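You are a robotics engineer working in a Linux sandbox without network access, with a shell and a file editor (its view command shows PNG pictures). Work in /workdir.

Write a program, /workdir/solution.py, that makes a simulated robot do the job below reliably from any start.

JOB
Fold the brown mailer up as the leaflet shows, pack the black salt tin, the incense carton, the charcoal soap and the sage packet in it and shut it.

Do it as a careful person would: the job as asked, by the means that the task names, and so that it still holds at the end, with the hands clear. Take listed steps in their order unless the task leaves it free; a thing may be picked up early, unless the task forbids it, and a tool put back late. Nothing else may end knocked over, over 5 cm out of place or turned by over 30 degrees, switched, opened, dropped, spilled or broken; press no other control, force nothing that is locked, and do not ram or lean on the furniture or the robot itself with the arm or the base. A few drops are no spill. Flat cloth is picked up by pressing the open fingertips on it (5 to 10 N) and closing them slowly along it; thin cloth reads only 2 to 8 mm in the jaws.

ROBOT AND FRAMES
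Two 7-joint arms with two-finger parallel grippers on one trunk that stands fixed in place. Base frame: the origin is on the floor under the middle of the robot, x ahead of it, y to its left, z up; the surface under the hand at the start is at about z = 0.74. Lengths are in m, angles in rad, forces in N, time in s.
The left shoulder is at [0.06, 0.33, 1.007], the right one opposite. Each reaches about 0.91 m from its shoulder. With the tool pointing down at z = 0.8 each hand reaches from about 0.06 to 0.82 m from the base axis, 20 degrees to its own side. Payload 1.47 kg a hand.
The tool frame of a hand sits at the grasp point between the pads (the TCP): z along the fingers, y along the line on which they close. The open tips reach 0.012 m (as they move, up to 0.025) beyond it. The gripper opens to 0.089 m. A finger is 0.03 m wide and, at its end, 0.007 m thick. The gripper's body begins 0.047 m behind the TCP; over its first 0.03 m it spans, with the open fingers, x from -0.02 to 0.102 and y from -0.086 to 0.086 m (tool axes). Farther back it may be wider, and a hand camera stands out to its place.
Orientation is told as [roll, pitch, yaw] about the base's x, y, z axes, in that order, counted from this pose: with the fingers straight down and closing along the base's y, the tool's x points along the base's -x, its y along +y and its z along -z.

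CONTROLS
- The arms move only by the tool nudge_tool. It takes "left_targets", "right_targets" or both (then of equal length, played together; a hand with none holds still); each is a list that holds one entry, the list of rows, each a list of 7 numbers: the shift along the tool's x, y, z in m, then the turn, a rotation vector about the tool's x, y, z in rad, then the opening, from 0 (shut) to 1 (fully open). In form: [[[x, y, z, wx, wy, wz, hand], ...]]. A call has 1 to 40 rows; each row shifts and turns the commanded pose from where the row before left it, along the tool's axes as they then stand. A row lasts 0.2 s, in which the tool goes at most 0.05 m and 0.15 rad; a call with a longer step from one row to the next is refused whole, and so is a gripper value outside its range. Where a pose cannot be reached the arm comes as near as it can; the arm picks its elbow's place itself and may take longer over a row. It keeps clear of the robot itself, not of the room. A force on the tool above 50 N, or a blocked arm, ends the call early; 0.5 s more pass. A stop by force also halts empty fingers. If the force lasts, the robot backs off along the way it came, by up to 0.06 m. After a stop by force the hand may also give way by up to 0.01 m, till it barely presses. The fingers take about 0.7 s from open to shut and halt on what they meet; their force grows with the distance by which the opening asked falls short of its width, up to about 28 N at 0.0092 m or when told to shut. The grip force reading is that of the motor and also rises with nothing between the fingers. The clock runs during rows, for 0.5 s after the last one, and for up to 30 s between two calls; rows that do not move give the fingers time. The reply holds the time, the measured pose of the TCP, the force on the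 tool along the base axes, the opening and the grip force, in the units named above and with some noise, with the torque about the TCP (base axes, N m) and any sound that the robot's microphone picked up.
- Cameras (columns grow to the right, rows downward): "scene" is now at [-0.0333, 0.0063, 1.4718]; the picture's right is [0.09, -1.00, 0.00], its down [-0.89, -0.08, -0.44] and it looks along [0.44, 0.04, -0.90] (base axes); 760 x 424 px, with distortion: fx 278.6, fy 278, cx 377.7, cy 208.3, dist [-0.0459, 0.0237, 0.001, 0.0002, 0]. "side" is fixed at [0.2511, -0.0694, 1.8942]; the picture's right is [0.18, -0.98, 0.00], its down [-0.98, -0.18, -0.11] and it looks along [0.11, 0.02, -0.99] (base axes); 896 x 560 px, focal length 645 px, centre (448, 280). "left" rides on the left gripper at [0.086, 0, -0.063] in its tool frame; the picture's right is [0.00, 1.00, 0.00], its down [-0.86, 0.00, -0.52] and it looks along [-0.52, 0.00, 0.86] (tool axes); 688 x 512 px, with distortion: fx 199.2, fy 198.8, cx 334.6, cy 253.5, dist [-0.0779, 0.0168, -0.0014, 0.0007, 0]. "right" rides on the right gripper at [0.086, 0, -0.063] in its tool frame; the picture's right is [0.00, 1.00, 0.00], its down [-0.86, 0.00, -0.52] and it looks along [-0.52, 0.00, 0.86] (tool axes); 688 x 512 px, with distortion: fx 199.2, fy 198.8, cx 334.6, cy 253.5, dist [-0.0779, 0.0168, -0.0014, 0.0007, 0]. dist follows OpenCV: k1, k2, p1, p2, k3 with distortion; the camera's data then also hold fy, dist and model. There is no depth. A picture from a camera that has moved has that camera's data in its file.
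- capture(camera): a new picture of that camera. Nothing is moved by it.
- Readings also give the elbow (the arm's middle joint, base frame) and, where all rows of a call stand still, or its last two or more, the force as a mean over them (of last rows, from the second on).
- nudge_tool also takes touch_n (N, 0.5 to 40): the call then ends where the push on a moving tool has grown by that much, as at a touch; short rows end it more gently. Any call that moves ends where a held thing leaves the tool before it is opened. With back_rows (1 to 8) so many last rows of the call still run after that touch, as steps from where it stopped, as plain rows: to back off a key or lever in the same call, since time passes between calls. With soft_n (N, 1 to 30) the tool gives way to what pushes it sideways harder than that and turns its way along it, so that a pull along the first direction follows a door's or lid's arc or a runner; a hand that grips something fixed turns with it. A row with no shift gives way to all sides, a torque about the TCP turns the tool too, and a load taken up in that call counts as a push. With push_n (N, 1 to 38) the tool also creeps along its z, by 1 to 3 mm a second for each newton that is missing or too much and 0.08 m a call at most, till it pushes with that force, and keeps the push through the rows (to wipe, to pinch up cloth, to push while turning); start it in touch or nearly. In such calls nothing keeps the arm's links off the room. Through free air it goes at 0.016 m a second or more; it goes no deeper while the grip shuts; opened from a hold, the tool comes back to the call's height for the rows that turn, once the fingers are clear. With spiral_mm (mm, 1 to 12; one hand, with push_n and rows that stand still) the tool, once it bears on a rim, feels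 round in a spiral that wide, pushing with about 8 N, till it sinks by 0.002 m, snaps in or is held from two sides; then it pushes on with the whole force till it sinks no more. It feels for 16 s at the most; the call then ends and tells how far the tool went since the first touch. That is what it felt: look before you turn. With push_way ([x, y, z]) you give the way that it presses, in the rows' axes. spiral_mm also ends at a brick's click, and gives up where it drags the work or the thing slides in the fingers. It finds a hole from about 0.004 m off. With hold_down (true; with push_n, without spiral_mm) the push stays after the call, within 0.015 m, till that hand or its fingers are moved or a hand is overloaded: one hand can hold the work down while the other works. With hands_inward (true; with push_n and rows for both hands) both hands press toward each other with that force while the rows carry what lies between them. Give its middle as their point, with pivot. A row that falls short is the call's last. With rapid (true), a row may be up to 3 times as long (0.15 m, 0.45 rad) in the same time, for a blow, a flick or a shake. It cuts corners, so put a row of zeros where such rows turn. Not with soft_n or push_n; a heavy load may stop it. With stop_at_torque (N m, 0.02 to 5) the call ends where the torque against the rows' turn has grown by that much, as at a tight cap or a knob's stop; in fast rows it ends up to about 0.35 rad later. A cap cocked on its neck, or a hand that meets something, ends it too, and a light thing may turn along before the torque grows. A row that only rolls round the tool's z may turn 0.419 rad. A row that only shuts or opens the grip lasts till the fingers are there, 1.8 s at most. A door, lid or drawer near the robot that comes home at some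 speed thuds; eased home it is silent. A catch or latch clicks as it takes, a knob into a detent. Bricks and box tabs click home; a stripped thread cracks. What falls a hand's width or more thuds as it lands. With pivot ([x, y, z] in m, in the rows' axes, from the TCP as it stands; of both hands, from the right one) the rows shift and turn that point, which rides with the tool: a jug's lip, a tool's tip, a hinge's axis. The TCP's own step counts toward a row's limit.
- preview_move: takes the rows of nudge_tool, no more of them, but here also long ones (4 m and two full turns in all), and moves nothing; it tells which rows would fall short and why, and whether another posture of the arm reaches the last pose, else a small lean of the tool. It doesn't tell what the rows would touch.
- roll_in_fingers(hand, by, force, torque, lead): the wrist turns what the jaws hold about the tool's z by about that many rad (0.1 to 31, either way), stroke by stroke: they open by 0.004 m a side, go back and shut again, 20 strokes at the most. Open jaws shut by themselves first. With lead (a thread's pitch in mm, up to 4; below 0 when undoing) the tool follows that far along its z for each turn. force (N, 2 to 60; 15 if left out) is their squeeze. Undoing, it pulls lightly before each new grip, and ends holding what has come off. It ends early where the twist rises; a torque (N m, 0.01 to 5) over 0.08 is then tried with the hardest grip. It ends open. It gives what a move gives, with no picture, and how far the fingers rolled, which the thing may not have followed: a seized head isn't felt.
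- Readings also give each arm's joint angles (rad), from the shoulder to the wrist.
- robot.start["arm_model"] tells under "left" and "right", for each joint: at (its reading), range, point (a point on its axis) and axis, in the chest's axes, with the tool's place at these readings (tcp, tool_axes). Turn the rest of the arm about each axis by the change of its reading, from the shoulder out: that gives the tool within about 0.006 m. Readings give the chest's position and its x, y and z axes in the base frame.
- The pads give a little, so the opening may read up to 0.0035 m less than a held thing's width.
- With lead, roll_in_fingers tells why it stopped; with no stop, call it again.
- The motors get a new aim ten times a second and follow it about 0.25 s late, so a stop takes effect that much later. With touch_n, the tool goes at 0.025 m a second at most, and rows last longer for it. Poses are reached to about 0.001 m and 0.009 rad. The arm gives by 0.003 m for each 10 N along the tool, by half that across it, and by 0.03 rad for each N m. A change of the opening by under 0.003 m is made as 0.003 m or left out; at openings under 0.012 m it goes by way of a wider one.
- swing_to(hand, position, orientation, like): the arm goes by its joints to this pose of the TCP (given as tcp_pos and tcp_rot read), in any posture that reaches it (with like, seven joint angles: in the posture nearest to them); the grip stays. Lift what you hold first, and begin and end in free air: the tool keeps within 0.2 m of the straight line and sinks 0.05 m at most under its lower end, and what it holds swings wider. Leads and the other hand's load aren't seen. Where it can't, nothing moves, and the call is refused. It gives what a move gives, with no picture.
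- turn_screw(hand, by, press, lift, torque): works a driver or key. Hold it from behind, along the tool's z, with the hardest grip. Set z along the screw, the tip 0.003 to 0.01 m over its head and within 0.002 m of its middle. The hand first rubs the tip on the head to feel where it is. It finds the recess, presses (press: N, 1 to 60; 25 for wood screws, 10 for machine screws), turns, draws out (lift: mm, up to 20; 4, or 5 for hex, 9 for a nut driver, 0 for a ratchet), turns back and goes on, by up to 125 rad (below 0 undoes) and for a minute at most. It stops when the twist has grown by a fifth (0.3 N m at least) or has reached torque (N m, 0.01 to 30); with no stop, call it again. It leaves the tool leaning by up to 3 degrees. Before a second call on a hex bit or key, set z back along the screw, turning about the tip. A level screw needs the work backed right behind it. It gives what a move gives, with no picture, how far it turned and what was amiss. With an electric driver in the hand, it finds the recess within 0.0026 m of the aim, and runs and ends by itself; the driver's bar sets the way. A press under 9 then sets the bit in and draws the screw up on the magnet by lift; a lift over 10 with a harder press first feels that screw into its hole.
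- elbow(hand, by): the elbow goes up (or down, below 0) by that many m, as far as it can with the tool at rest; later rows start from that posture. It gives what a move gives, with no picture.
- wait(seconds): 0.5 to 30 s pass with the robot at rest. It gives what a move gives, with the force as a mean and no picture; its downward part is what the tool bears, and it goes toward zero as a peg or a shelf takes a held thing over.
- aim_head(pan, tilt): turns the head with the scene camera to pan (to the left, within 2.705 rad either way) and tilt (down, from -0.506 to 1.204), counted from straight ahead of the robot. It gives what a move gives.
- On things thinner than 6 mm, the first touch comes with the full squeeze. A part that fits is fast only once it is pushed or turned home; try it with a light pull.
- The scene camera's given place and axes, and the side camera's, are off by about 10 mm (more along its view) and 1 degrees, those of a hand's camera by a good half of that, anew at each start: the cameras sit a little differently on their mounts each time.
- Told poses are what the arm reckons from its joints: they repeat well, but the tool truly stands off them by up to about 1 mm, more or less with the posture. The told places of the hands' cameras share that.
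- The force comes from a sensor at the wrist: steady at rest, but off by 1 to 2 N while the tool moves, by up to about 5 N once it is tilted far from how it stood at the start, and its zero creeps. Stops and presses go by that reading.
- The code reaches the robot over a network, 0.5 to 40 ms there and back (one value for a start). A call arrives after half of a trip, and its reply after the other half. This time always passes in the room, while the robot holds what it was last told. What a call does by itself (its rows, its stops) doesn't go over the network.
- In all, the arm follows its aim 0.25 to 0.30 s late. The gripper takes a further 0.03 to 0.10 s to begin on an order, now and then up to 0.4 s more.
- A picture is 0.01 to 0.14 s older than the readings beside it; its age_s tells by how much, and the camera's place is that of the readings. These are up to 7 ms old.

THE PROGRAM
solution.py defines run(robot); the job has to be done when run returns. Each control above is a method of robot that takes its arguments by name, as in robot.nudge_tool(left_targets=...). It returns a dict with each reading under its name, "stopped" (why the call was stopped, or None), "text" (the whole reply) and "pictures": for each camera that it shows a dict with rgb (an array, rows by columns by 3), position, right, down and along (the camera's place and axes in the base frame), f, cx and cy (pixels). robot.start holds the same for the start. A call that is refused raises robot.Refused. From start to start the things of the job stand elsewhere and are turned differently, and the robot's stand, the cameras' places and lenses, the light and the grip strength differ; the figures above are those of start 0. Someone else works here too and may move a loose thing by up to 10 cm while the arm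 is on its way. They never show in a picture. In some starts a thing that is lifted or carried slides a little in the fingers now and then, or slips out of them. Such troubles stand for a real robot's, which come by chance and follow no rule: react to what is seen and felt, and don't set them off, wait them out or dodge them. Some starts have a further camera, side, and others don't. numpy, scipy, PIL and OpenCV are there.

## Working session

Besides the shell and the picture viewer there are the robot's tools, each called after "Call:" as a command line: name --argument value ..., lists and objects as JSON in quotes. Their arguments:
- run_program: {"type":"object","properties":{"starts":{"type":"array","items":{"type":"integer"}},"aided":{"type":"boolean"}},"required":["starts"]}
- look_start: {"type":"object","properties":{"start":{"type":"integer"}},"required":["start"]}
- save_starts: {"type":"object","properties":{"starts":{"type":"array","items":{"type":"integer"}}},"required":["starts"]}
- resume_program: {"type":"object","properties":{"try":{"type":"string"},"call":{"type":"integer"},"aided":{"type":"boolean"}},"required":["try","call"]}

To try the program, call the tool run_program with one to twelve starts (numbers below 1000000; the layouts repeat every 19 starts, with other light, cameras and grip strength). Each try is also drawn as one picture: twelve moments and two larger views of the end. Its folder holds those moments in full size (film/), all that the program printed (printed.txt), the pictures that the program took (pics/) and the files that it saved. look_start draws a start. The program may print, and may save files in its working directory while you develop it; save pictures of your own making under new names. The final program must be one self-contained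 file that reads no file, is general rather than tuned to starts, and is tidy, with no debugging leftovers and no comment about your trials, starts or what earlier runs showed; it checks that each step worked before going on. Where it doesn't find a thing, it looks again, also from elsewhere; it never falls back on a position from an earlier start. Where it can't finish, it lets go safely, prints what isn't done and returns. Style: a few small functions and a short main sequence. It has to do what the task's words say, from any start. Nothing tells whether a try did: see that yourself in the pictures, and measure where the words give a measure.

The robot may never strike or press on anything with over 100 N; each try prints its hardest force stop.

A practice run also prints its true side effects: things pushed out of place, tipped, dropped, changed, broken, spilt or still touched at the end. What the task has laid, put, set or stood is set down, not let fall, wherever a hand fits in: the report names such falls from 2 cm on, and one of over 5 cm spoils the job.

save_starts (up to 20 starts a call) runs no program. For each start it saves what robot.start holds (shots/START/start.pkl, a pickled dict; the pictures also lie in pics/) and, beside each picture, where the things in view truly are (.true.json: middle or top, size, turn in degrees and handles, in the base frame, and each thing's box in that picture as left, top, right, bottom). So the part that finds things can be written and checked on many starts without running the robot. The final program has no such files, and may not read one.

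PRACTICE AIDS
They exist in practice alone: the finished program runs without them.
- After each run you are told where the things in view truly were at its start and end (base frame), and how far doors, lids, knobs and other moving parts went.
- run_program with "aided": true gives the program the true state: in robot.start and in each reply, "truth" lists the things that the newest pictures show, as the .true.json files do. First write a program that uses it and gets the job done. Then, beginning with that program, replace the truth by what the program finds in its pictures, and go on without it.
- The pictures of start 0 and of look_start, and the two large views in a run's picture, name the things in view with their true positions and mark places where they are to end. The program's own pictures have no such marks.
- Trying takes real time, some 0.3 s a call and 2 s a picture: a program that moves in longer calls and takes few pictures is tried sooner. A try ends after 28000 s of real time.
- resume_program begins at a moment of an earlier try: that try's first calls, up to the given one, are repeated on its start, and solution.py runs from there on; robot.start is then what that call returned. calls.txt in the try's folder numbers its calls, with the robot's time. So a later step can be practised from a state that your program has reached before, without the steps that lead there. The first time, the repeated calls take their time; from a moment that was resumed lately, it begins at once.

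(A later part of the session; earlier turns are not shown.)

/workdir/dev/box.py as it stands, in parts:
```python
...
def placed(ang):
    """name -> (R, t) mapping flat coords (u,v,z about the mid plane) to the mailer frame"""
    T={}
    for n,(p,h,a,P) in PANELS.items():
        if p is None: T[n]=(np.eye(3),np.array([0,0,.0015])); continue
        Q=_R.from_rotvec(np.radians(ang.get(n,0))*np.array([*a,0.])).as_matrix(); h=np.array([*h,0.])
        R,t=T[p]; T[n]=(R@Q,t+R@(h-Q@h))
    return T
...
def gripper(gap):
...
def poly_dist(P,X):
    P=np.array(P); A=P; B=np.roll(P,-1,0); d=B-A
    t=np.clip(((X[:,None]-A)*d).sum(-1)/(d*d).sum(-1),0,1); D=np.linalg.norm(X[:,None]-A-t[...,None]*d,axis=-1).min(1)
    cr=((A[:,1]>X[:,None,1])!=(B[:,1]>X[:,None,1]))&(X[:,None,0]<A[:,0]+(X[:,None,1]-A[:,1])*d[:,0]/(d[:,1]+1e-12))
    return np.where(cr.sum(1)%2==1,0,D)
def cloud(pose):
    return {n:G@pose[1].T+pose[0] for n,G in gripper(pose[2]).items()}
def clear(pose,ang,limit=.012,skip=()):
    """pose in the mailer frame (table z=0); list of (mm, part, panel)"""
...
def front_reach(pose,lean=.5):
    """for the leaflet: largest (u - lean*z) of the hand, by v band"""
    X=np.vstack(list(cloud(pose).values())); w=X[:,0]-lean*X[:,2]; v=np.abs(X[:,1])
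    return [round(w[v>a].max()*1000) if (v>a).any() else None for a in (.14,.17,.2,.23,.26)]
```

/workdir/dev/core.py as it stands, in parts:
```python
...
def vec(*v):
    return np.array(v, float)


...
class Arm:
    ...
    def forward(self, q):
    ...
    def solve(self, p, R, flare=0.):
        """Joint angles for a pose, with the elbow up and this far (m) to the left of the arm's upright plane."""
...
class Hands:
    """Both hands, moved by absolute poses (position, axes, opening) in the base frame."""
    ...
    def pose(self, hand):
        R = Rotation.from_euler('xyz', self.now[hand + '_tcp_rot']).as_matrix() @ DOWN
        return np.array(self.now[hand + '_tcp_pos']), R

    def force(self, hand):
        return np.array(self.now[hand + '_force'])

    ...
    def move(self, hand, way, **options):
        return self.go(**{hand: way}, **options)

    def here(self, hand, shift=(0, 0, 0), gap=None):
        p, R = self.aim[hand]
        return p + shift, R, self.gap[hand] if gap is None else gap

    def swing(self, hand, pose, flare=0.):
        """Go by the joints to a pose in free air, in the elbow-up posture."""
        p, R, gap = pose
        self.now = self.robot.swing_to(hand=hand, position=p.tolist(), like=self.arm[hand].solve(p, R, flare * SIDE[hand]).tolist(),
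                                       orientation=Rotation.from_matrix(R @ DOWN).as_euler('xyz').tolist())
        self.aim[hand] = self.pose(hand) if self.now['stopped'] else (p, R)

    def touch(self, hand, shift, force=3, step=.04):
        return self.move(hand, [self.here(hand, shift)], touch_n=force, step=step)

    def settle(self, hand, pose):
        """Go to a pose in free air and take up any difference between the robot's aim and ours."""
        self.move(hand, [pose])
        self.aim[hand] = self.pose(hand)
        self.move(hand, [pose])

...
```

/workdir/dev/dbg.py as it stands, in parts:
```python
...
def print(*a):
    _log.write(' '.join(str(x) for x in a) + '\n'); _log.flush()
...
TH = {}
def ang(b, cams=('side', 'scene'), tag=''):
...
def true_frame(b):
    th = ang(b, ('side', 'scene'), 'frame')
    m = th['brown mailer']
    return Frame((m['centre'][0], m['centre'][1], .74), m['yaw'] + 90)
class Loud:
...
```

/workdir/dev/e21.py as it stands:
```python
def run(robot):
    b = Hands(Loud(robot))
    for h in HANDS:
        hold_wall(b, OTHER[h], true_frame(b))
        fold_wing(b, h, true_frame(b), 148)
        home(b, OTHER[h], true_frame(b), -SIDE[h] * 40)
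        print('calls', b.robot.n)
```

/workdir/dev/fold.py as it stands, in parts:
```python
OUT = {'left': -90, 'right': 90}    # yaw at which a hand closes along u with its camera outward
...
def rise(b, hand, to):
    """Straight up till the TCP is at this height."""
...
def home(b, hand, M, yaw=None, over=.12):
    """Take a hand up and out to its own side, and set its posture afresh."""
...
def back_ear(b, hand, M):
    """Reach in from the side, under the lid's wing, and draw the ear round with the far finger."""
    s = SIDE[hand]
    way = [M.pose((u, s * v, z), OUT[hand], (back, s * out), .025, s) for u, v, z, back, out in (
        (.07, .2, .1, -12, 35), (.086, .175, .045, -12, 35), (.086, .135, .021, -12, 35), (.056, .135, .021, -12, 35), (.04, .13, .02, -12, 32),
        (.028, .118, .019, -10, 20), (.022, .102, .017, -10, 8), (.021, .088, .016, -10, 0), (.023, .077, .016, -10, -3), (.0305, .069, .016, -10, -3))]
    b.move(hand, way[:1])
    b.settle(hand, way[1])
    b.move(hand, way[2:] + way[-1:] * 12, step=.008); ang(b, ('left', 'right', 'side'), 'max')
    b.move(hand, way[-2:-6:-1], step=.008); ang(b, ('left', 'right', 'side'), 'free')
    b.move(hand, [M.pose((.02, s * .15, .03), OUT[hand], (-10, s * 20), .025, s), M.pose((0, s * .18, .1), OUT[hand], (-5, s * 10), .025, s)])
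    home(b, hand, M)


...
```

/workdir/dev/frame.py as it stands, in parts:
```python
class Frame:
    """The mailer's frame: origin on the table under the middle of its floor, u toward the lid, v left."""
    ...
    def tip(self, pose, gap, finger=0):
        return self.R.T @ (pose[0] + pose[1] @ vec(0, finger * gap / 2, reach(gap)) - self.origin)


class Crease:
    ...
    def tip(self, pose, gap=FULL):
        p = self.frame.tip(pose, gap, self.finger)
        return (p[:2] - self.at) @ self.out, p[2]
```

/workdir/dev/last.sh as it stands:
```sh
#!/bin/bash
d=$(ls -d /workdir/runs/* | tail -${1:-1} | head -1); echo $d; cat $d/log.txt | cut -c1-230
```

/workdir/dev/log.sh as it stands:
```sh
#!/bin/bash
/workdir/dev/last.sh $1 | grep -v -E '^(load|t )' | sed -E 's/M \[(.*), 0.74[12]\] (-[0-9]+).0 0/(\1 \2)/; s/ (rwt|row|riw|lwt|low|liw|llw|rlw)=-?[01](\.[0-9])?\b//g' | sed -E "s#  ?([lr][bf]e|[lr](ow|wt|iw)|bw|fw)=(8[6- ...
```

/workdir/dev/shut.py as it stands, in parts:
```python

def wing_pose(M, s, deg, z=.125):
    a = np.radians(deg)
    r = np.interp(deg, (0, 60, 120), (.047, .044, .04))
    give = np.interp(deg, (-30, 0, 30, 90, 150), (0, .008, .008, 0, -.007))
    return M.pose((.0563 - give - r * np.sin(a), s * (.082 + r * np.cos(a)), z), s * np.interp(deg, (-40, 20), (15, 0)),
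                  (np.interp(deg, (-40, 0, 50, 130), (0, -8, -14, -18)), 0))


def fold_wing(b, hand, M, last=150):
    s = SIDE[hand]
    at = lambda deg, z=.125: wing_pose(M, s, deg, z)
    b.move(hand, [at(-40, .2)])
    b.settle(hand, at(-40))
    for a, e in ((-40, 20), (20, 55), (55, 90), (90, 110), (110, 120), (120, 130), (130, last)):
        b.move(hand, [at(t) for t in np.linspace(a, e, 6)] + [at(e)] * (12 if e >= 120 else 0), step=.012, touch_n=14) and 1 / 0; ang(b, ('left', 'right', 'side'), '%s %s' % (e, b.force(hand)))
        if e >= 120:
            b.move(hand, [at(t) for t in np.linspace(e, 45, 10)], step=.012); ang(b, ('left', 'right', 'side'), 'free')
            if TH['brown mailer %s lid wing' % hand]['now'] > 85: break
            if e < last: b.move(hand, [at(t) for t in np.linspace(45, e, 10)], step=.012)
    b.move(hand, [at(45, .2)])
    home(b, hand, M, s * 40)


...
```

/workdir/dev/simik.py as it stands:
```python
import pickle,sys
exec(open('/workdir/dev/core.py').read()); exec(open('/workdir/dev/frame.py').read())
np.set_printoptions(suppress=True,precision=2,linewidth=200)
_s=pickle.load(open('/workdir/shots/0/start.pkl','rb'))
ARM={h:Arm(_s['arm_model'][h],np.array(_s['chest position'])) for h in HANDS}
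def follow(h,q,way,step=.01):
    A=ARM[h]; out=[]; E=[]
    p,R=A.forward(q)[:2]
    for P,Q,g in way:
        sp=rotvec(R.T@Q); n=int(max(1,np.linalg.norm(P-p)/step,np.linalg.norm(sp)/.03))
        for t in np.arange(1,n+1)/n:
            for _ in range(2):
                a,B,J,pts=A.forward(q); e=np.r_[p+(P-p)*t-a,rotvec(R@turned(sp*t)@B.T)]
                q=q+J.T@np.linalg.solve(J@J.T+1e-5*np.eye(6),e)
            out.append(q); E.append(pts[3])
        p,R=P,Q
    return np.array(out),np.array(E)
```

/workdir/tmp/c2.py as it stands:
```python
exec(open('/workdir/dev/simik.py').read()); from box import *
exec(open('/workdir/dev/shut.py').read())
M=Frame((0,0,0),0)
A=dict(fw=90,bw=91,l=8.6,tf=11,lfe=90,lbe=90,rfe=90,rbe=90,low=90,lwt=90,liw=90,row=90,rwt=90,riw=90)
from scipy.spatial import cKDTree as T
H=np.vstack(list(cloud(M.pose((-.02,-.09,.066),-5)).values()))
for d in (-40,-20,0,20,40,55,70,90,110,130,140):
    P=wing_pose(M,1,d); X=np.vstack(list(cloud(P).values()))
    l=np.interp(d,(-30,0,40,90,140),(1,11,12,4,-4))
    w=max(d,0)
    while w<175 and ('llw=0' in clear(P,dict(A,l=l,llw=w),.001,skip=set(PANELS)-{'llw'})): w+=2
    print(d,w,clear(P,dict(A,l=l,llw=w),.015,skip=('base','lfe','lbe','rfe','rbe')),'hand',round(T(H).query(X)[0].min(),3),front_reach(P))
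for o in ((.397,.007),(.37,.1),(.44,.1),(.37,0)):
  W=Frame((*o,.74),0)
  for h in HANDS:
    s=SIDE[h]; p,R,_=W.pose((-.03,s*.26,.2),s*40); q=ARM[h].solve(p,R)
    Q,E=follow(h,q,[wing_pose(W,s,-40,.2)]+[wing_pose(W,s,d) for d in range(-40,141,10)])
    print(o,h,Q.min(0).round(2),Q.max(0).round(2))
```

```bash
cd /workdir; cat > tmp/c3.py <<'E'
exec(open('/workdir/dev/simik.py').read()); import box; from box import *
exec(open('/workdir/dev/shut.py').read())
M=Frame((0,0,0),0)
A=dict(fw=90,bw=91,l=8.6,tf=11)
G=gripper(0); G=np.vstack([G[k] for k in G if not k.startswith(('fing','wrist'))])[::3]
def dist(P,ang,names):
    T=placed(ang); X=G@P[1].T+P[0]; out=1
    for n in names:
        R,t=T[n]; L=(X-t)@R; m=np.abs(L[:,2])<.03
        if m.any(): out=min(out,np.hypot(poly_dist(PANELS[n][3],L[m,:2]),np.maximum(np.abs(L[m,2])-.0015,0)).min())
    return min(out,.03)
W=Frame((.38,.08,.74),0)
for d in (-20,0,20,40,60,90,120):
    at=M.tip(wing_pose(M,1,d),0); l=np.interp(d,(-30,0,40,90,140),(1,11,12,4,-4)); res=[]
    for yaw in (0,10,20,30):
      for lu in (0,-10,-20,-25):
        for lv in (-8,0,8,16):
            P=M.pose(at,yaw,(lu,lv)); c=dist(P,dict(A,l=l),('l','tf'))
            if c<.009: continue
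            q=ARM['left'].solve(*W.pose(at,yaw,(lu,lv))[:2])
            if q[6]>-2.95 and q[6]<0 and q[5]>.25: res.append((round(c*1000),yaw,lu,lv,round(q[6],1),round(q[5],1)))
    print(d,' '.join('%d:(%d,%d,%d|%.1f,%.1f)'%r for r in sorted(res)[::-1][:22]))
E
dev/py tmp/c3.py
```

```text
-20 30:(30,-10,16|-2.7,0.6) 30:(20,0,16|-2.9,0.8) 26:(20,0,8|-2.7,0.8) 25:(20,-10,16|-2.9,0.6) 24:(30,0,16|-2.7,0.8) 23:(30,-20,16|-2.8,0.3) 21:(10,0,8|-2.9,0.8) 19:(30,-10,8|-2.5,0.6) 18:(20,-10,8|-2.6,0.6) 16:(20,0,0|-2.5,0.9) 14:(30,0,8|-2.5,0.8) 14:(10,0,0|-2.7,0.9) 13:(30,-20,8|-2.4,0.3) 10:(20,0,-8|-2.3,0.9) 10:(10,-10,8|-2.8,0.6) 9:(0,0,0|-2.8,0.9)
0 29:(30,0,16|-2.7,0.8) 29:(20,0,16|-2.9,0.8) 28:(30,-10,16|-2.7,0.6) 24:(20,-10,16|-2.9,0.6) 23:(30,-20,16|-2.8,0.3) 21:(20,0,8|-2.7,0.8) 20:(30,-10,8|-2.5,0.6) 19:(30,0,8|-2.5,0.8) 18:(10,0,8|-2.8,0.8) 15:(20,0,0|-2.5,0.8) 15:(20,-10,8|-2.6,0.6) 13:(30,-20,8|-2.4,0.3) 12:(30,0,0|-2.3,0.8) 11:(10,0,0|-2.6,0.8) 10:(20,0,-8|-2.3,0.9) 10:(10,-10,8|-2.8,0.6) 10:(0,-20,8|-2.9,0.3) 9:(10,-20,8|-2.7,0.3)
20 24:(30,0,16|-2.7,0.8) 19:(30,-10,16|-2.7,0.6) 19:(20,0,16|-2.9,0.8) 16:(30,-20,16|-2.8,0.3) 15:(30,0,8|-2.5,0.8) 15:(20,-10,16|-2.9,0.6) 15:(20,-20,16|-2.9,0.3) 11:(20,0,8|-2.7,0.8) 10:(30,-10,8|-2.4,0.6)
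40 12:(30,0,16|-2.7,0.8) 11:(20,-20,16|-2.9,0.3) 10:(30,-20,16|-2.7,0.3)
60 21:(0,-25,8|-2.5,0.3) 14:(10,-25,0|-2.0,0.4) 14:(0,-20,8|-2.7,0.4) 14:(0,-25,0|-2.2,0.4) 13:(10,-25,8|-2.4,0.3) 10:(0,-20,0|-2.4,0.5) 9:(0,-25,-8|-2.0,0.6)
90 23:(10,-25,8|-2.2,0.3) 21:(0,-25,8|-2.4,0.3) 18:(20,-25,8|-2.0,0.3) 18:(20,-25,0|-1.8,0.4) 18:(10,-20,16|-2.8,0.3) 18:(10,-25,0|-1.9,0.4) 18:(0,-20,8|-2.6,0.4) 15:(20,-25,-8|-1.6,0.6) 15:(10,-20,8|-2.4,0.4) 15:(0,-25,0|-2.1,0.4) 13:(30,-25,-8|-1.4,0.6) 13:(10,-25,-8|-1.8,0.6) 12:(30,-25,8|-1.9,0.3) 12:(30,-25,0|-1.6,0.4) 12:(10,-20,0|-2.1,0.5) 11:(20,-20,16|-2.7,0.3) 11:(20,-20,8|-2.2,0.4) 11:(0,-20,0|-2.3,0.5) 11:(0,-25,-8|-2.0,0.6) 10:(20,-20,0|-1.9,0.5)
120 16:(10,-20,16|-2.8,0.3) 15:(20,-25,0|-1.7,0.4) 15:(10,-25,0|-1.9,0.4) 15:(0,-20,16|-2.9,0.3) 15:(0,-25,0|-2.1,0.4) 14:(30,-25,0|-1.5,0.4) 14:(30,-25,-8|-1.4,0.6) 14:(20,-25,-8|-1.6,0.6) 13:(20,-20,16|-2.6,0.3) 13:(10,-25,-8|-1.8,0.6) 12:(20,-20,8|-2.2,0.3) 12:(10,-20,8|-2.3,0.3) 11:(0,-20,8|-2.5,0.3) 11:(0,-25,-8|-1.9,0.6) 10:(20,-20,0|-1.9,0.5) 10:(10,-20,0|-2.1,0.5) 10:(0,-20,0|-2.2,0.5)
```

```bash
cd /workdir; sed -i 's/G=gripper(0);/GAP=.066; G=gripper(GAP);/; s/P=M.pose(at,yaw,(lu,lv));/P=M.pose(at,yaw,(lu,lv),GAP,-1);/; s/W.pose(at,yaw,(lu,lv))/W.pose(at,yaw,(lu,lv),GAP,-1)/; s/for d in (-20,0,20,40,60,90,120)/for d in (0,20,40,60,90,120)/; s/\[:22\]/[:14]/' tmp/c3.py; dev/py tmp/c3.py
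```

```text
0 30:(30,0,16|-2.8,0.8) 30:(30,0,8|-2.6,0.8) 30:(30,-10,16|-2.8,0.6) 26:(20,0,8|-2.8,0.8) 24:(30,0,0|-2.4,0.8) 23:(30,-10,8|-2.6,0.6) 20:(10,0,8|-2.9,0.8) 19:(20,0,0|-2.5,0.8) 18:(30,0,-8|-2.2,0.9) 17:(20,-10,8|-2.7,0.6) 16:(30,-10,0|-2.3,0.6) 15:(30,-20,8|-2.5,0.3) 15:(10,-10,8|-2.9,0.6) 15:(10,-20,8|-2.9,0.3)
20 27:(30,0,16|-2.8,0.8) 22:(30,-10,16|-2.8,0.6) 21:(30,-20,16|-2.9,0.3) 19:(30,0,8|-2.5,0.8) 14:(10,-20,8|-2.9,0.3) 13:(20,0,8|-2.7,0.8) 13:(20,-20,8|-2.7,0.3) 12:(30,0,0|-2.3,0.8) 12:(10,-10,8|-2.9,0.6) 11:(30,-10,8|-2.5,0.6) 11:(30,-20,8|-2.5,0.3) 11:(10,0,8|-2.9,0.8) 10:(20,-10,8|-2.7,0.6)
40 17:(30,-20,16|-2.9,0.3) 15:(30,0,16|-2.7,0.8) 12:(30,-10,16|-2.8,0.6) 12:(20,0,16|-2.9,0.8) 11:(0,-25,-8|-2.2,0.5) 10:(0,-25,0|-2.4,0.3)
60 23:(0,-25,0|-2.4,0.4) 19:(0,-25,-8|-2.1,0.5) 17:(10,-25,-8|-1.9,0.5) 17:(0,-20,0|-2.5,0.5) 16:(10,-25,0|-2.2,0.4) 16:(0,-20,8|-2.9,0.3) 14:(30,-20,16|-2.8,0.3) 11:(10,-20,-8|-2.1,0.6) 11:(0,-20,-8|-2.3,0.6) 10:(20,-25,-8|-1.8,0.5) 10:(10,-20,0|-2.3,0.5) 9:(20,-25,0|-2.0,0.4)
90 27:(10,-25,0|-2.0,0.4) 26:(0,-20,8|-2.8,0.3) 24:(0,-25,0|-2.2,0.4) 23:(10,-25,-8|-1.9,0.6) 21:(20,-25,0|-1.9,0.4) 21:(20,-25,-8|-1.7,0.6) 21:(10,-20,8|-2.6,0.3) 20:(10,-20,0|-2.2,0.5) 18:(0,-25,-8|-2.1,0.6) 16:(0,-20,0|-2.4,0.5) 15:(30,-25,0|-1.6,0.4) 15:(30,-25,-8|-1.5,0.6) 15:(20,-20,0|-2.0,0.5) 15:(20,-20,-8|-1.8,0.6)
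120 22:(20,-25,0|-1.8,0.4) 21:(20,-25,-8|-1.6,0.6) 20:(10,-25,0|-2.0,0.4) 18:(10,-20,8|-2.5,0.3) 16:(30,-25,0|-1.6,0.4) 16:(30,-25,-8|-1.4,0.6) 16:(20,-20,0|-2.0,0.5) 16:(10,-20,0|-2.2,0.5) 16:(0,-20,8|-2.7,0.3) 15:(20,-20,8|-2.3,0.3) 15:(20,-20,-8|-1.8,0.6) 15:(10,-25,-8|-1.8,0.6) 14:(0,-25,0|-2.2,0.4) 11:(0,-20,0|-2.4,0.5)
```

```bash
cd /workdir; python3 - <<'E'
s=open('dev/shut.py').read()
a=s.index('def wing_pose'); e=s.index('def fold_wing')
s=s[:a]+'''def wing_pose(M, s, deg, z=.122):
    a = np.radians(deg)
    give = np.interp(deg, (-30, 0, 30, 90, 150), (0, .008, .008, 0, -.007))
    r = np.interp(deg, (0, 60), (.045, .042))
    return M.pose((.0563 - give - r * np.sin(a), s * (.082 + r * np.cos(a)), z), -s * 90, (np.interp(deg, (20, 130), (0, -15)), s * 45))


'''+s[e:]
s=s.replace('z=.125','z=.122').replace("b.move(hand, [at(-40, .2)])","b.swing(hand, at(-40, .22))").replace("home(b, hand, M, s * 40)","home(b, hand, M)")
open('dev/shut.py','w').write(s)
s=open('tmp/c2.py').read().replace('s*.26,.2),s*40)','s*.26,.2),-s*90)')
open('tmp/c2.py','w').write(s)
E
dev/py tmp/c2.py
```

```text
-40 0 knuck-/llw=10 hand 0.168 [60, 60, 55, 55, 48]
-20 0 fing-/llw=5 knuck-/llw=9 hand 0.17 [44, 44, 39, 39, 36]
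0 10 fing-/llw=1 fing+/llw=11 knuck-/llw=14 hand 0.167 [23, 23, 18, 18, 17]
20 30 fing-/llw=1 fing+/llw=9 hand 0.161 [8, 8, 3, 3, 0]
40 50 fing-/llw=1 fing+/llw=7 hand 0.151 [-6, -8, -10, -10, -18]
55 67 fing-/llw=1 fing+/llw=5 hand 0.142 [-14, -17, -17, -17, -31]
70 82 fing-/llw=1 fing+/llw=2 hand 0.131 [-19, -21, -21, -23, -94]
90 106 fing+/llw=1 fing-/llw=2 hand 0.117 [-23, -23, -23, -35, -112]
110 132 fing+/llw=1 fing-/llw=6 knuck+/llw=14 knuck+/l=15 hand 0.103 [-20, -20, -20, -105, -127]
130 152 fing+/llw=1 knuck+/l=6 knuck+/llw=7 fing-/llw=8 knuck+/tf=8 fing+/l=15 hand 0.091 [-13, -13, -24, -112, -136]
140 160 fing+/llw=1 knuck+/l=2 knuck+/llw=2 knuck+/tf=3 fing-/llw=8 fing+/l=10 body/tf=13 hand 0.087 [-6, -6, -22, -111, -135]
(0.397, 0.007) left [ 0.21 -0.53 -0.29  2.28  0.03  0.53  0.64] [ 0.58  0.1  -0.01  2.66  1.58  1.12  1.76]
(0.397, 0.007) right [ 0.25 -0.51 -0.29  2.28  0.03  0.51  0.64] [ 0.62  0.11 -0.01  2.65  1.62  1.12  1.8 ]
(0.37, 0.1) left [-0.1  -0.65 -0.28  2.35  0.02  0.7   0.63] [ 0.29  0.02 -0.01  2.81  1.34  1.2   1.45]
(0.37, 0.1) right [ 0.55 -0.48 -0.35  2.31  0.02  0.34  0.61] [ 0.95  0.11 -0.01  2.58  1.88  1.1   2.1 ]
(0.44, 0.1) left [-0.08 -0.38 -0.14  2.1   0.03  0.75  0.61] [ 0.13  0.22 -0.01  2.57  1.33  1.24  1.47]
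(0.44, 0.1) right [ 0.45 -0.25 -0.14  2.06  0.03  0.41  0.71] [0.62 0.29 0.05 2.38 1.68 1.06 2.  ]
(0.37, 0) left [ 0.25 -0.63 -0.37  2.38  0.02  0.47  0.63] [ 0.72  0.02 -0.01  2.74  1.64  1.15  1.8 ]
(0.37, 0) right [ 0.25 -0.62 -0.37  2.38  0.02  0.47  0.63] [ 0.72  0.03 -0.01  2.74  1.64  1.15  1.8 ]
```

```bash
cd /workdir/dev; sed -i 's/(np.interp(deg, (20, 130), (0, -15)), s \* 45)/(np.interp(deg, (20, 130), (0, -18)), s * 45)/; s/((-40, 20), (20, 55), (55, 90), (90, 110), (110, 120), (120, 130), (130, last))/((-40, 20), (20, 55), (55, 90), (90, 120), (120, 126), (126, 132), (132, last))/' shut.py; sed -i 's/148/138/' e21.py; ./mk.sh core.py dbg.py frame.py fold.py pack.py shut.py e21.py
```

```text
ok
```

Call:
resume_program --try "041_start9" --call 501 --aided true

```text
start 9: the program ran to its end; ended at 735 s after 122 calls; force stops 0; side effects: none; picture: runs/044_start9/film.png
truly, at the start (base frame, m): brown mailer middle [0.398, 0.009, 0.741], turned -92.0 degrees; black salt tin middle [0.326, 0.359, 0.749], turned -58.0 degrees; brown mailer inside top [0.402, 0.009, 0.743], turned -92.0 degrees; incense carton middle [0.258, 0.19, 0.749], turned 6.0 degrees; charcoal soap middle [0.264, -0.26, 0.749], turned 136.0 degrees; sage packet middle [0.381, -0.389, 0.749], turned 146.0 degrees; leaflet middle [0.625, -0.392, 0.873], turned -91.0 degrees; brown mailer left outer wall middle [0.402, 0.134, 0.741], turned to -0.0 degrees (shut 90.0, open 0.0); brown mailer left back ear middle [0.489, 0.121, 0.741], turned to 0.0 degrees (shut 90.0, open 0.0); brown mailer left wall top middle [0.404, 0.169, 0.741], turned to 0.0 degrees (shut 90.0, open 0.0); brown mailer left inner wall middle [0.405, 0.203, 0.741], turned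 to 0.0 degrees (shut 90.0, open 0.0); brown mailer right lid wing middle [0.569, -0.103, 0.741], turned to 0.0 degrees (shut 90.0, open 0.0); brown mailer right back ear middle [0.48, -0.109, 0.741], turned to 0.0 degrees (shut 90.0, open 0.0); brown mailer left front ear middle [0.315, 0.127, 0.741], turned to -0.0 degrees (shut 90.0, open 0.0); brown mailer back wall middle [0.486, 0.006, 0.741], turned to -0.0 degrees (shut 90.0, open 0.0); brown mailer left lid wing middle [0.576, 0.108, 0.741], turned to 0.0 degrees (shut 90.0, open 0.0)
truly, at the end (base frame, m): brown mailer middle [0.397, 0.007, 0.741], turned -91.0 degrees; black salt tin middle [0.413, 0.007, 0.753], turned 179.0 degrees; brown mailer inside top [0.401, 0.006, 0.743], turned -91.0 degrees; incense carton middle [0.411, 0.064, 0.752], turned 179.0 degrees; charcoal soap middle [0.414, -0.05, 0.752], turned 179.0 degrees; sage packet middle [0.364, 0.006, 0.752], turned -91.0 degrees; brown mailer left lid wing middle [0.432, 0.09, 0.86], turned to 85.9 degrees (shut 90.0, open 0.0); brown mailer right lid wing middle [0.429, -0.077, 0.86], turned to 87.0 degrees (shut 90.0, open 0.0); brown mailer left wall top middle [0.398, 0.097, 0.804], turned to 93.2 degrees (shut 90.0, open 0.0); brown mailer right wall top middle [0.395, -0.084, 0.804], turned to 93.2 degrees (shut 90.0, open 0.0); brown mailer left outer wall middle [0.398, 0.1, 0.773], turned to 89.6 degrees (shut 90.0, open 0.0); brown mailer right outer wall middle [0.395, -0.087, 0.773], turned to 89.6 degrees (shut 90.0, open 0.0); brown mailer left inner wall middle [0.398, 0.093, 0.773], turned to 86.1 degrees (shut 90.0, open 0.0); brown mailer right inner wall middle [0.395, -0.08, 0.773], turned to 86.1 degrees (shut 90.0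, open 0.0); brown mailer tuck flap middle [0.449, 0.005, 0.942], turned to 10.2 degrees (shut 90.0, open 0.0); brown mailer lid middle [0.454, 0.005, 0.859], turned to 0.7 degrees (shut 90.0, open 0.0)
truly, parts that move: brown mailer left outer wall turns from 90 (shut) to 0 (open) degrees: -0 at the start, -0 to 90.4 on the way, 89.6 at the end; brown mailer left back ear turns from 90 (shut) to 0 (open) degrees: 0 at the start, 0 to 89.8 on the way, 89.5 at the end; brown mailer left wall top turns from 90 (shut) to 0 (open) degrees: 0 at the start, 0 to 94.2 on the way, 93.2 at the end; brown mailer left inner wall turns from 90 (shut) to 0 (open) degrees: 0 at the start, 0 to 86.3 on the way, 86.1 at the end; brown mailer right lid wing turns from 90 (shut) to 0 (open) degrees: 0 at the start, -1.1 to 147.4 on the way, 87 at the end; brown mailer right back ear turns from 90 (shut) to 0 (open) degrees: 0 at the start, 0 to 90 on the way, 90 at the end; brown mailer left front ear turns from 90 (shut) to 0 (open) degrees: -0 at the start, -0 to 89.8 on the way, 89.5 at the end; brown mailer back wall turns from 90 (shut) to 0 (open) degrees: -0 at the start, -0 to 89.8 on the way, 89.3 at the end
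```

```bash
cd /workdir; dev/log.sh
```

```text
/workdir/runs/044_start9
frame (0.397, 0.007 -91)
frame (0.398, 0.008 -91) l=1 rwt=94 tf=10.2
20 [ 2.1  2.7 -1.5] (0.398, 0.008 -91) llw=27.9 l=9.5 rwt=94.1
55 [ 1.4  4.1 -2.1] (0.398, 0.008 -91) llw=64.5 rwt=94.1
90 [ 0.6  4.5 -1. ] (0.398, 0.008 -91) llw=110.3 l=6.3 rwt=94.1
120 [-0.2  3.4 -1.5] (0.398, 0.008 -91) llw=137.9 l=1.1 rwt=94.1 tf=10.2
free (0.398, 0.008 -91) llw=76.8 rwt=94.1
126 [-0.1  3.2 -1.8] (0.398, 0.008 -91) llw=141.8 rwt=94.1 tf=10.2
free (0.398, 0.008 -91) llw=82.8 rwt=94.1
132 [-0.2  2.9 -1.9] (0.398, 0.008 -91) llw=147.5 rwt=94.1 tf=10.2
free (0.398, 0.008 -91) llw=86.8 rwt=94.1
frame (0.398, 0.008 -91) l=0.7 rwt=94.1 tf=10.2
  SHORT right [ 0.3693 -0.0863  0.8393] [ -7.1  -5.7 -20.7] [0.52, -0.037, 0.148, 2.491, 0.005, 0.695, -2.37] None
calls 61
frame (0.397, 0.006 -91) llw=86.7 tf=10.2
frame (0.397, 0.006 -91) llw=86.6 lwt=94.1 l=0.7 tf=10.2
20 [ 2.9 -0.9 -0.2] (0.396, 0.006 -91) llw=86.5 lwt=94.2 l=1.3 rlw=41.9
55 [-0.1 -2.1 -0.2] (0.396, 0.006 -91) llw=86.4 lwt=94.2 l=1.3 rlw=73.3
90 [ 0.8 -1.8 -0.1] (0.397, 0.006 -91) llw=86.1 lwt=94.2 rlw=107.2
120 [-0.4 -1.5 -0.4] (0.397, 0.006 -91) llw=86 lwt=94.2 rlw=138.2 tf=10.2
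free (0.397, 0.006 -91) llw=86 lwt=94.2 rlw=77
126 [ 0.1 -0.8 -0.6] (0.397, 0.006 -91) llw=85.9 lwt=94.2 rlw=143.5 tf=10.2
free (0.397, 0.006 -91) llw=85.9 lwt=94.2 rlw=83.8
132 [-0.6 -0.5  0.2] (0.397, 0.006 -91) llw=85.9 lwt=94.2 l=-0.7 rlw=147.4 tf=10.2
free (0.397, 0.006 -91) llw=85.9 lwt=94.2 rlw=87
frame (0.397, 0.006 -91) llw=85.9 lwt=94.2 l=0.7 tf=10.2
  SHORT left [0.3738 0.0976 0.8416] [ -5.4   2.1 -18.3] [-0.939, -1.051, 1.449, 2.409, 1.126, 1.264, 3.044] None
calls 122
```

```bash
cd /workdir
python3 - <<'E'
s=open('/workdir/dev/shut.py').read()
s+='''

def chain(lid, tuck, along=.056, out=.0015):
    """(u, z) of a point on the tuck flap's outside, with the lid and the flap folded by these angles."""
    a, c = np.radians(lid), np.radians(lid + tuck)
    return vec(.0563 - .1095 * np.sin(a) - along * np.sin(c) + out * np.cos(c), .0647 + .1095 * np.cos(a) + along * np.cos(c) + out * np.sin(c))


def tuck_pose(M, lid, tuck, sink=0.):
    if lid + tuck <= 90:
        u, z = chain(lid, tuck) + (.003, 0)
    else:
        u, z = chain(lid, tuck, .045) - (.008, 0)
    return M.pose((u, 0, z - sink), 0, (0, 0), .03)


def back_stop(b, M):
    at = lambda u, v, z: M.pose((u, v, z), 180, (30, 0), .06)
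    b.swing('left', at(.09, .22, .15))
    b.move('left', [at(.095, .17, .05)])
    b.settle('left', at(.09, 0, .035))
    b.move('left', [at(.068, 0, .035)], step=.01)
'''
open('/workdir/dev/shut.py','w').write(s)
E
cat > dev/e22.py <<'E'
def run(robot):
    b = Hands(Loud(robot)); M = true_frame(b); h = 'right'
    back_stop(b, M); M = true_frame(b)
    b.swing(h, M.pose((-.03, -.2, .27), -20, (0, 0), .03))
    b.settle(h, tuck_pose(M, 1, 10, -.02)); ang(b, ('left', 'right', 'side'), 'over')
    b.move(h, [tuck_pose(M, 1, 10, -.005)])
    b.touch(h, (0, 0, -.012), 4); print(M.tip(b.pose(h), .03), chain(1, 10))
    way = [(1, 10), (2, 25), (2, 40), (2, 60), (2, 88), (5, 100), (25, 102), (45, 104), (56, 108), (60, 109), (65, 108)]
    for p, q in zip(way, way[1:]):
        stop = b.move(h, [tuck_pose(M, *x, .002) for x in np.linspace(p, q, 6)], step=.008, touch_n=25)
        ang(b, ('left', 'right', 'side'), '%s %s %s' % (q, b.force(h), b.force('left')))
        if stop: return
    print('calls', b.robot.n)
    b.move(h, [b.here(h, M.R @ vec(-.01, 0, .002))], step=.003); ang(b, ('left', 'right', 'side'), 'free')
    print('calls', b.robot.n)
E
cat > tmp/c2.py <<'E'
exec(open('/workdir/dev/simik.py').read()); from box import *
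exec(open('/workdir/dev/shut.py').read())
M=Frame((0,0,0),0)
A=dict(fw=90,bw=90,l=1,tf=10,lfe=90,lbe=90,rfe=90,rbe=90,low=90,lwt=90,liw=90,row=90,rwt=90,riw=90,llw=87,rlw=87)
from scipy.spatial import cKDTree as T
at = lambda u, v, z: M.pose((u, v, z), 180, (30, 0), .06)
for x in ((.09,.22,.15),(.095,.17,.05),(.09,.08,.04),(.068,0,.035)): print(x,clear(at(*x),A,.02))
H=np.vstack(list(cloud(at(.068,0,.035)).values()))
for l,t in [(1, 10), (2, 40), (2, 88), (5, 100), (25, 102), (45, 104), (56, 108), (65, 108)]:
    P=tuck_pose(M,l,t); X=np.vstack(list(cloud(P).values()))
    print(l,t,M.tip(P,.03).round(4).tolist(),clear(P,dict(A,l=l,tf=t),.012),'hand',round(T(H).query(X)[0].min(),3),front_reach(P))
W=Frame((.397,.007,.74),0)
at = lambda u, v, z: W.pose((u, v, z), 180, (30, 0), .06)
q=ARM['left'].solve(*at(.09,.22,.15)[:2]); Q,E=follow('left',q,[at(.095,.17,.05),at(.09,0,.035),at(.068,0,.035)]); print(Q.min(0),Q.max(0),ARM['left'].forward(Q[-1])[3])
q=ARM['right'].solve(*W.pose((-.03, -.2, .27), -20, (0, 0), .03)[:2]); Q,E=follow('right',q,[tuck_pose(W,1,10)]); print(Q.min(0),Q.max(0),ARM['right'].forward(Q[-1])[3])
E
dev/py tmp/c2.py
```

```text
(0.09, 0.22, 0.15) 
(0.095, 0.17, 0.05) 
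(0.09, 0.08, 0.04) 
(0.068, 0, 0.035) fing+/bw=1 fing-/bw=1 fing+/l=9 fing-/l=9 bbox/l=10 knuck+/l=16 knuck-/l=16 knuck+/bw=19 knuck-/bw=19
1 10 [0.0482, 0.0, 0.2294] fing+/tf=0 fing-/tf=0 hand 0.052 [None, None, None, None, None]
2 40 [0.0191, 0.0, 0.2168] fing+/tf=0 fing-/tf=0 hand 0.066 [None, None, None, None, None]
2 88 [-0.0005, 0.0, 0.1756] fing+/tf=0 fing-/tf=0 hand 0.063 [None, None, None, None, None]
5 100 [-0.0051, 0.0, 0.1636] fing+/tf=0 fing-/tf=0 hand 0.061 [None, None, None, None, None]
25 102 [-0.0348, 0.0, 0.1381] fing+/tf=0 fing-/tf=0 hand 0.084 [None, None, None, None, None]
45 104 [-0.0536, 0.0, 0.1043] fing+/tf=0 fing-/tf=0 hand 0.083 [None, None, None, None, None]
56 108 [-0.0563, 0.0, 0.0831] fing+/tf=0 fing-/tf=0 knuck+/tf=4 knuck-/tf=4 knuck+/l=6 knuck-/l=6 fing+/l=7 fing-/l=7 hand 0.074 [None, None, None, None, None]
65 108 [-0.0579, 0.0, 0.0665] fing+/tf=0 fing-/tf=0 knuck+/tf=0 knuck-/tf=0 knuck+/l=1 knuck-/l=1 fing+/fw=2 fing-/fw=2 fing+/l=4 fing-/l=4 hand 0.069 [None, None, None, None, None]
[ 0.2   0.43 -0.01  1.33  0.1   1.38  0.16] [0.46 0.83 0.11 1.68 0.19 1.57 0.48] [[0.06 0.33 1.01]
 [0.06 0.33 1.01]
 [0.24 0.24 1.22]
 [0.27 0.22 1.18]
 [0.54 0.04 1.04]
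 [0.54 0.04 1.04]
 [0.55 0.01 0.92]]
[ 0.43 -0.46  0.01  1.81 -0.02  1.2  -2.41] [ 0.57  0.13  0.16  2.29  0.02  1.31 -2.37] [[ 0.06 -0.33  1.01]
 [ 0.06 -0.33  1.01]
 [ 0.09 -0.31  1.3 ]
 [ 0.13 -0.28  1.29]
 [ 0.39 -0.04  1.24]
 [ 0.39 -0.04  1.24]
 [ 0.45  0.01  1.14]]
```

```bash
cd /workdir; python3 - <<'E'
s=open('/workdir/dev/shut.py').read()
s=s.replace("180, (30, 0), .06)","175, (30, 22))").replace("chain(lid, tuck, .045) - (.008, 0)","chain(lid, tuck, .045) - (np.interp(lid + tuck, (125, 165), (.008, .011)), 0)").replace("0, (0, 0), .03)\n","0, (np.interp(lid + tuck, (100, 150), (0, -10)), 0), .03)\n").replace("at(.068, 0, .035)","at(.069, 0, .035)")
open('/workdir/dev/shut.py','w').write(s)
s=open('tmp/c2.py').read().replace("180, (30, 0), .06)","175, (30, 22))").replace('.068','.069')
open('tmp/c2.py','w').write(s)
E
dev/py tmp/c2.py | head -20; cd dev; ./mk.sh core.py dbg.py frame.py fold.py pack.py shut.py e22.py
```

```text
(0.09, 0.22, 0.15) 
(0.095, 0.17, 0.05) 
(0.09, 0.08, 0.04) 
(0.069, 0, 0.035) fing+/bw=2 fing-/bw=2 fing+/l=8 fing-/l=10 bbox/l=11 knuck-/bw=16 knuck-/l=16 knuck+/l=17 knuck+/bw=18
1 10 [0.0482, 0.0, 0.2294] fing+/tf=0 fing-/tf=0 hand 0.06 [None, None, None, None, None]
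2 40 [0.0191, 0.0, 0.2168] fing+/tf=0 fing-/tf=0 hand 0.071 [None, None, None, None, None]
2 88 [-0.0005, 0.0, 0.1756] fing+/tf=0 fing-/tf=0 hand 0.064 [None, None, None, None, None]
5 100 [-0.0051, 0.0, 0.1636] fing+/tf=0 fing-/tf=0 hand 0.063 [None, None, None, None, None]
25 102 [-0.035, 0.0, 0.1381] fing+/tf=0 fing-/tf=0 hand 0.089 [None, None, None, None, None]
45 104 [-0.0554, 0.0, 0.1043] fing+/tf=2 fing-/tf=2 hand 0.107 [None, None, None, None, None]
56 108 [-0.0593, 0.0, 0.0831] fing+/tf=1 fing-/tf=1 hand 0.099 [None, None, None, None, None]
65 108 [-0.0609, 0.0, 0.0665] fing+/tf=0 fing-/tf=0 fing+/fw=2 fing-/fw=2 knuck+/tf=8 knuck-/tf=8 fing+/l=10 fing-/l=10 knuck+/l=10 knuck-/l=10 hand 0.095 [None, None, None, None, None]
[ 0.07  0.41 -0.06  1.6   0.39  1.2  -0.2 ] [0.34 0.71 0.1  1.77 0.54 1.55 0.05] [[0.06 0.33 1.01]
 [0.06 0.33 1.01]
 [0.23 0.27 1.24]
 [0.26 0.25 1.21]
 [0.53 0.12 1.02]
 [0.53 0.12 1.02]
 [0.55 0.07 0.91]]
[ 0.43 -0.46  0.01  1.81 -0.02  1.2  -2.41] [ 0.57  0.13  0.16  2.29  0.02  1.31 -2.37] [[ 0.06 -0.33  1.01]
ok
```

Call:
resume_program --try "044_start9" --call 623 --aided true

```text
start 9: the program ran to its end; ended at 777 s after 61 calls; force stops 0; side effects: none; picture: runs/045_start9/film.png
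truly, at the start (base frame, m): brown mailer middle [0.398, 0.009, 0.741], turned -92.0 degrees; black salt tin middle [0.326, 0.359, 0.749], turned -58.0 degrees; brown mailer inside top [0.402, 0.009, 0.743], turned -92.0 degrees; incense carton middle [0.258, 0.19, 0.749], turned 6.0 degrees; charcoal soap middle [0.264, -0.26, 0.749], turned 136.0 degrees; sage packet middle [0.381, -0.389, 0.749], turned 146.0 degrees; leaflet middle [0.625, -0.392, 0.873], turned -91.0 degrees; brown mailer left outer wall middle [0.402, 0.134, 0.741], turned to -0.0 degrees (shut 90.0, open 0.0); brown mailer left back ear middle [0.489, 0.121, 0.741], turned to 0.0 degrees (shut 90.0, open 0.0); brown mailer left wall top middle [0.404, 0.169, 0.741], turned to 0.0 degrees (shut 90.0, open 0.0); brown mailer left inner wall middle [0.405, 0.203, 0.741], turned to 0.0 degrees (shut 90.0, open 0.0); brown mailer right lid wing middle [0.569, -0.103, 0.741], turned to 0.0 degrees (shut 90.0, open 0.0); brown mailer right back ear middle [0.48, -0.109, 0.741], turned to 0.0 degrees (shut 90.0, open 0.0); brown mailer left front ear middle [0.315, 0.127, 0.741], turned to -0.0 degrees (shut 90.0, open 0.0); brown mailer back wall middle [0.486, 0.006, 0.741], turned to -0.0 degrees (shut 90.0, open 0.0); brown mailer left lid wing middle [0.576, 0.108, 0.741], turned to 0.0 degrees (shut 90.0, open 0.0)
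truly, at the end (base frame, m): brown mailer middle [0.395, 0.006, 0.741], turned -91.0 degrees; black salt tin middle [0.411, 0.007, 0.753], turned 180.0 degrees; incense carton middle [0.41, 0.064, 0.752], turned 179.0 degrees; charcoal soap middle [0.412, -0.05, 0.752], turned 180.0 degrees; sage packet middle [0.362, 0.006, 0.752], turned -90.0 degrees; brown mailer back wall middle [0.451, 0.006, 0.773], turned to 91.1 degrees (shut 90.0, open 0.0); brown mailer front wall middle [0.338, 0.007, 0.773], turned to 90.5 degrees (shut 90.0, open 0.0); brown mailer lid middle [0.447, 0.006, 0.859], turned to 2.4 degrees (shut 90.0, open 0.0); brown mailer left lid wing middle [0.425, 0.09, 0.858], turned to 85.9 degrees (shut 90.0, open 0.0); brown mailer left inner wall middle [0.396, 0.093, 0.773], turned to 86.1 degrees (shut 90.0, open 0.0); brown mailer left wall top middle [0.396, 0.097, 0.804], turned to 93.2 degrees (shut 90.0, open 0.0); brown mailer right wall top middle [0.393, -0.084, 0.804], turned to 93.2 degrees (shut 90.0, open 0.0); brown mailer left outer wall middle [0.396, 0.1, 0.773], turned to 89.6 degrees (shut 90.0, open 0.0); brown mailer right lid wing middle [0.422, -0.077, 0.858], turned to 86.9 degrees (shut 90.0, open 0.0); brown mailer right inner wall middle [0.393, -0.08, 0.773], turned to 86.1 degrees (shut 90.0, open 0.0); brown mailer right outer wall middle [0.393, -0.087, 0.773], turned to 89.6 degrees (shut 90.0, open 0.0)
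truly, parts that move: brown mailer left outer wall turns from 90 (shut) to 0 (open) degrees: -0 at the start, -0 to 90.4 on the way, 89.6 at the end; brown mailer left back ear turns from 90 (shut) to 0 (open) degrees: 0 at the start, 0 to 90 on the way, 89.5 at the end; brown mailer left wall top turns from 90 (shut) to 0 (open) degrees: 0 at the start, 0 to 94.2 on the way, 93.2 at the end; brown mailer left inner wall turns from 90 (shut) to 0 (open) degrees: 0 at the start, 0 to 86.3 on the way, 86.1 at the end; brown mailer right lid wing turns from 90 (shut) to 0 (open) degrees: 0 at the start, -1.1 to 147.4 on the way, 86.9 at the end; brown mailer right back ear turns from 90 (shut) to 0 (open) degrees: 0 at the start, 0 to 90 on the way, 89.5 at the end; brown mailer left front ear turns from 90 (shut) to 0 (open) degrees: -0 at the start, -0 to -0 on the way, -0 at the end; brown mailer back wall turns from 90 (shut) to 0 (open) degrees: -0 at the start, -0 to 91.2 on the way, 91.1 at the end
```

```bash
cd /workdir; dev/log.sh
```

```text
/workdir/runs/045_start9
frame (0.397, 0.007 -91) llw=85.9 rlw=87
frame (0.395, 0.006 -91) llw=85.9 l=0.9 rlw=86.9
over (0.395, 0.006 -91) llw=85.9 l=0.9 rlw=86.9 tf=10.2
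[0.0481 0.0008 0.2304] [0.0452 0.2294]
(2, 25) [-0.8  0.7  6.4] [0.5 1.  0. ] (0.395, 0.006 -91) llw=85.9 l=4.6 rlw=86.9 tf=16
(2, 40) [-1.8 -1.1  9.5] [0.8 1.1 0.2] (0.395, 0.006 -91) llw=85.9 l=4.8 rlw=86.9 tf=30.2
(2, 60) [-2.1  0.2  4. ] [1.9 0.8 0.2] M [0.395, 0.006, 0.742] -91.0 1 llw=85.9 l=2.8 rlw=86.9 tf=60.2
(2, 88) [-1.4 -0.2  2.5] [0.8 1.  0.4] (0.395, 0.006 -91) llw=85.9 l=2.4 rlw=86.9 tf=88.2
(5, 100) [-0.9  1.1  2.4] [0.5 0.9 0.2] (0.395, 0.006 -91) llw=85.9 l=5.3 rlw=86.9 tf=102.3
(25, 102) [-0.2 -0.4  2.2] [0.3 0.9 0.1] (0.395, 0.006 -91) llw=85.9 l=16.4 rlw=86.9 tf=110.4
(45, 104) [-0.1 -0.6 -0.9] [0.3 1.  0.1] (0.395, 0.006 -91) llw=85.9 l=2.4 rlw=86.9 tf=60.1
(56, 108) [ 0.2 -0.5 -0.6] [0.4 1.  0.1] (0.395, 0.006 -91) llw=85.9 l=2.4 rlw=86.9 tf=60.1
(60, 109) [-0.4  0.  -0.9] [0.3 1.  0.2] (0.395, 0.006 -91) llw=85.9 l=2.4 tf=60.1
(65, 108) [ 0.3 -0.3  0.6] [0.3 1.  0.1] (0.395, 0.006 -91) llw=85.9 l=2.4 rlw=86.9
calls 57
free (0.395, 0.006 -91) llw=85.9 l=2.4 rlw=86.9
calls 61
```

```bash
cd /workdir
cat > dev/e22.py <<'E'
def run(robot):
    b = Hands(Loud(robot)); M = true_frame(b); h = 'right'
    back_stop(b, M); M = true_frame(b)
    b.swing(h, M.pose((-.03, -.2, .27), -20, (0, 0), .03))
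    b.settle(h, tuck_pose(M, 1, 10, -.02))
    b.move(h, [tuck_pose(M, 1, 10, -.005)])
    b.touch(h, (0, 0, -.012), 4); print(M.tip(b.pose(h), .03), chain(1, 10))
    way = [(1, 10), (2, 40), (3, 65), (25, 65), (50, 65), (78, 60), (78, 60), (52, 70), (52, 90), (54, 108), (60, 108), (65, 107)]
    for p, q in zip(way, way[1:]):
        stop = b.move(h, [tuck_pose(M, *x, .002) for x in np.linspace(p, q, 8)], step=.008, touch_n=25)
        ang(b, ('left', 'right', 'side'), '%d %s %s %s' % (b.robot.n, q, b.force(h), b.force('left')))
        if stop: return
    print('calls', b.robot.n)
    b.move(h, [b.here(h, M.R @ vec(-.01, 0, .002))], step=.003); ang(b, ('left', 'right', 'side'), 'free')
    print('calls', b.robot.n)
    b.move(h, [M.pose((-.075, 0, .14), 0, (-10, 0), .03), M.pose((-.03, 0, .14), 0, (0, 0), .03)]); ang(b, ('left', 'right', 'side'), 'free')
    if TH['brown mailer lid']['now'] > 55:
        for z in (.1, .085, .075, .068, .064, .061):
            stop = b.move(h, [M.pose((-.035, 0, z), 0, (0, 0), .03)], touch_n=12); ang(b, ('left', 'right', 'side'), '%s %s' % (z, b.force(h)))
            if stop: break
        rise(b, h, .95); b.robot.wait(seconds=5); ang(b, ('left', 'right', 'side'), 'end')
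E
cd dev; sed -i 's/at(.069, 0, .035)/at(.071, 0, .035)/' shut.py;  ./mk.sh core.py dbg.py frame.py fold.py pack.py shut.py e22.py
```

```text
ok
```

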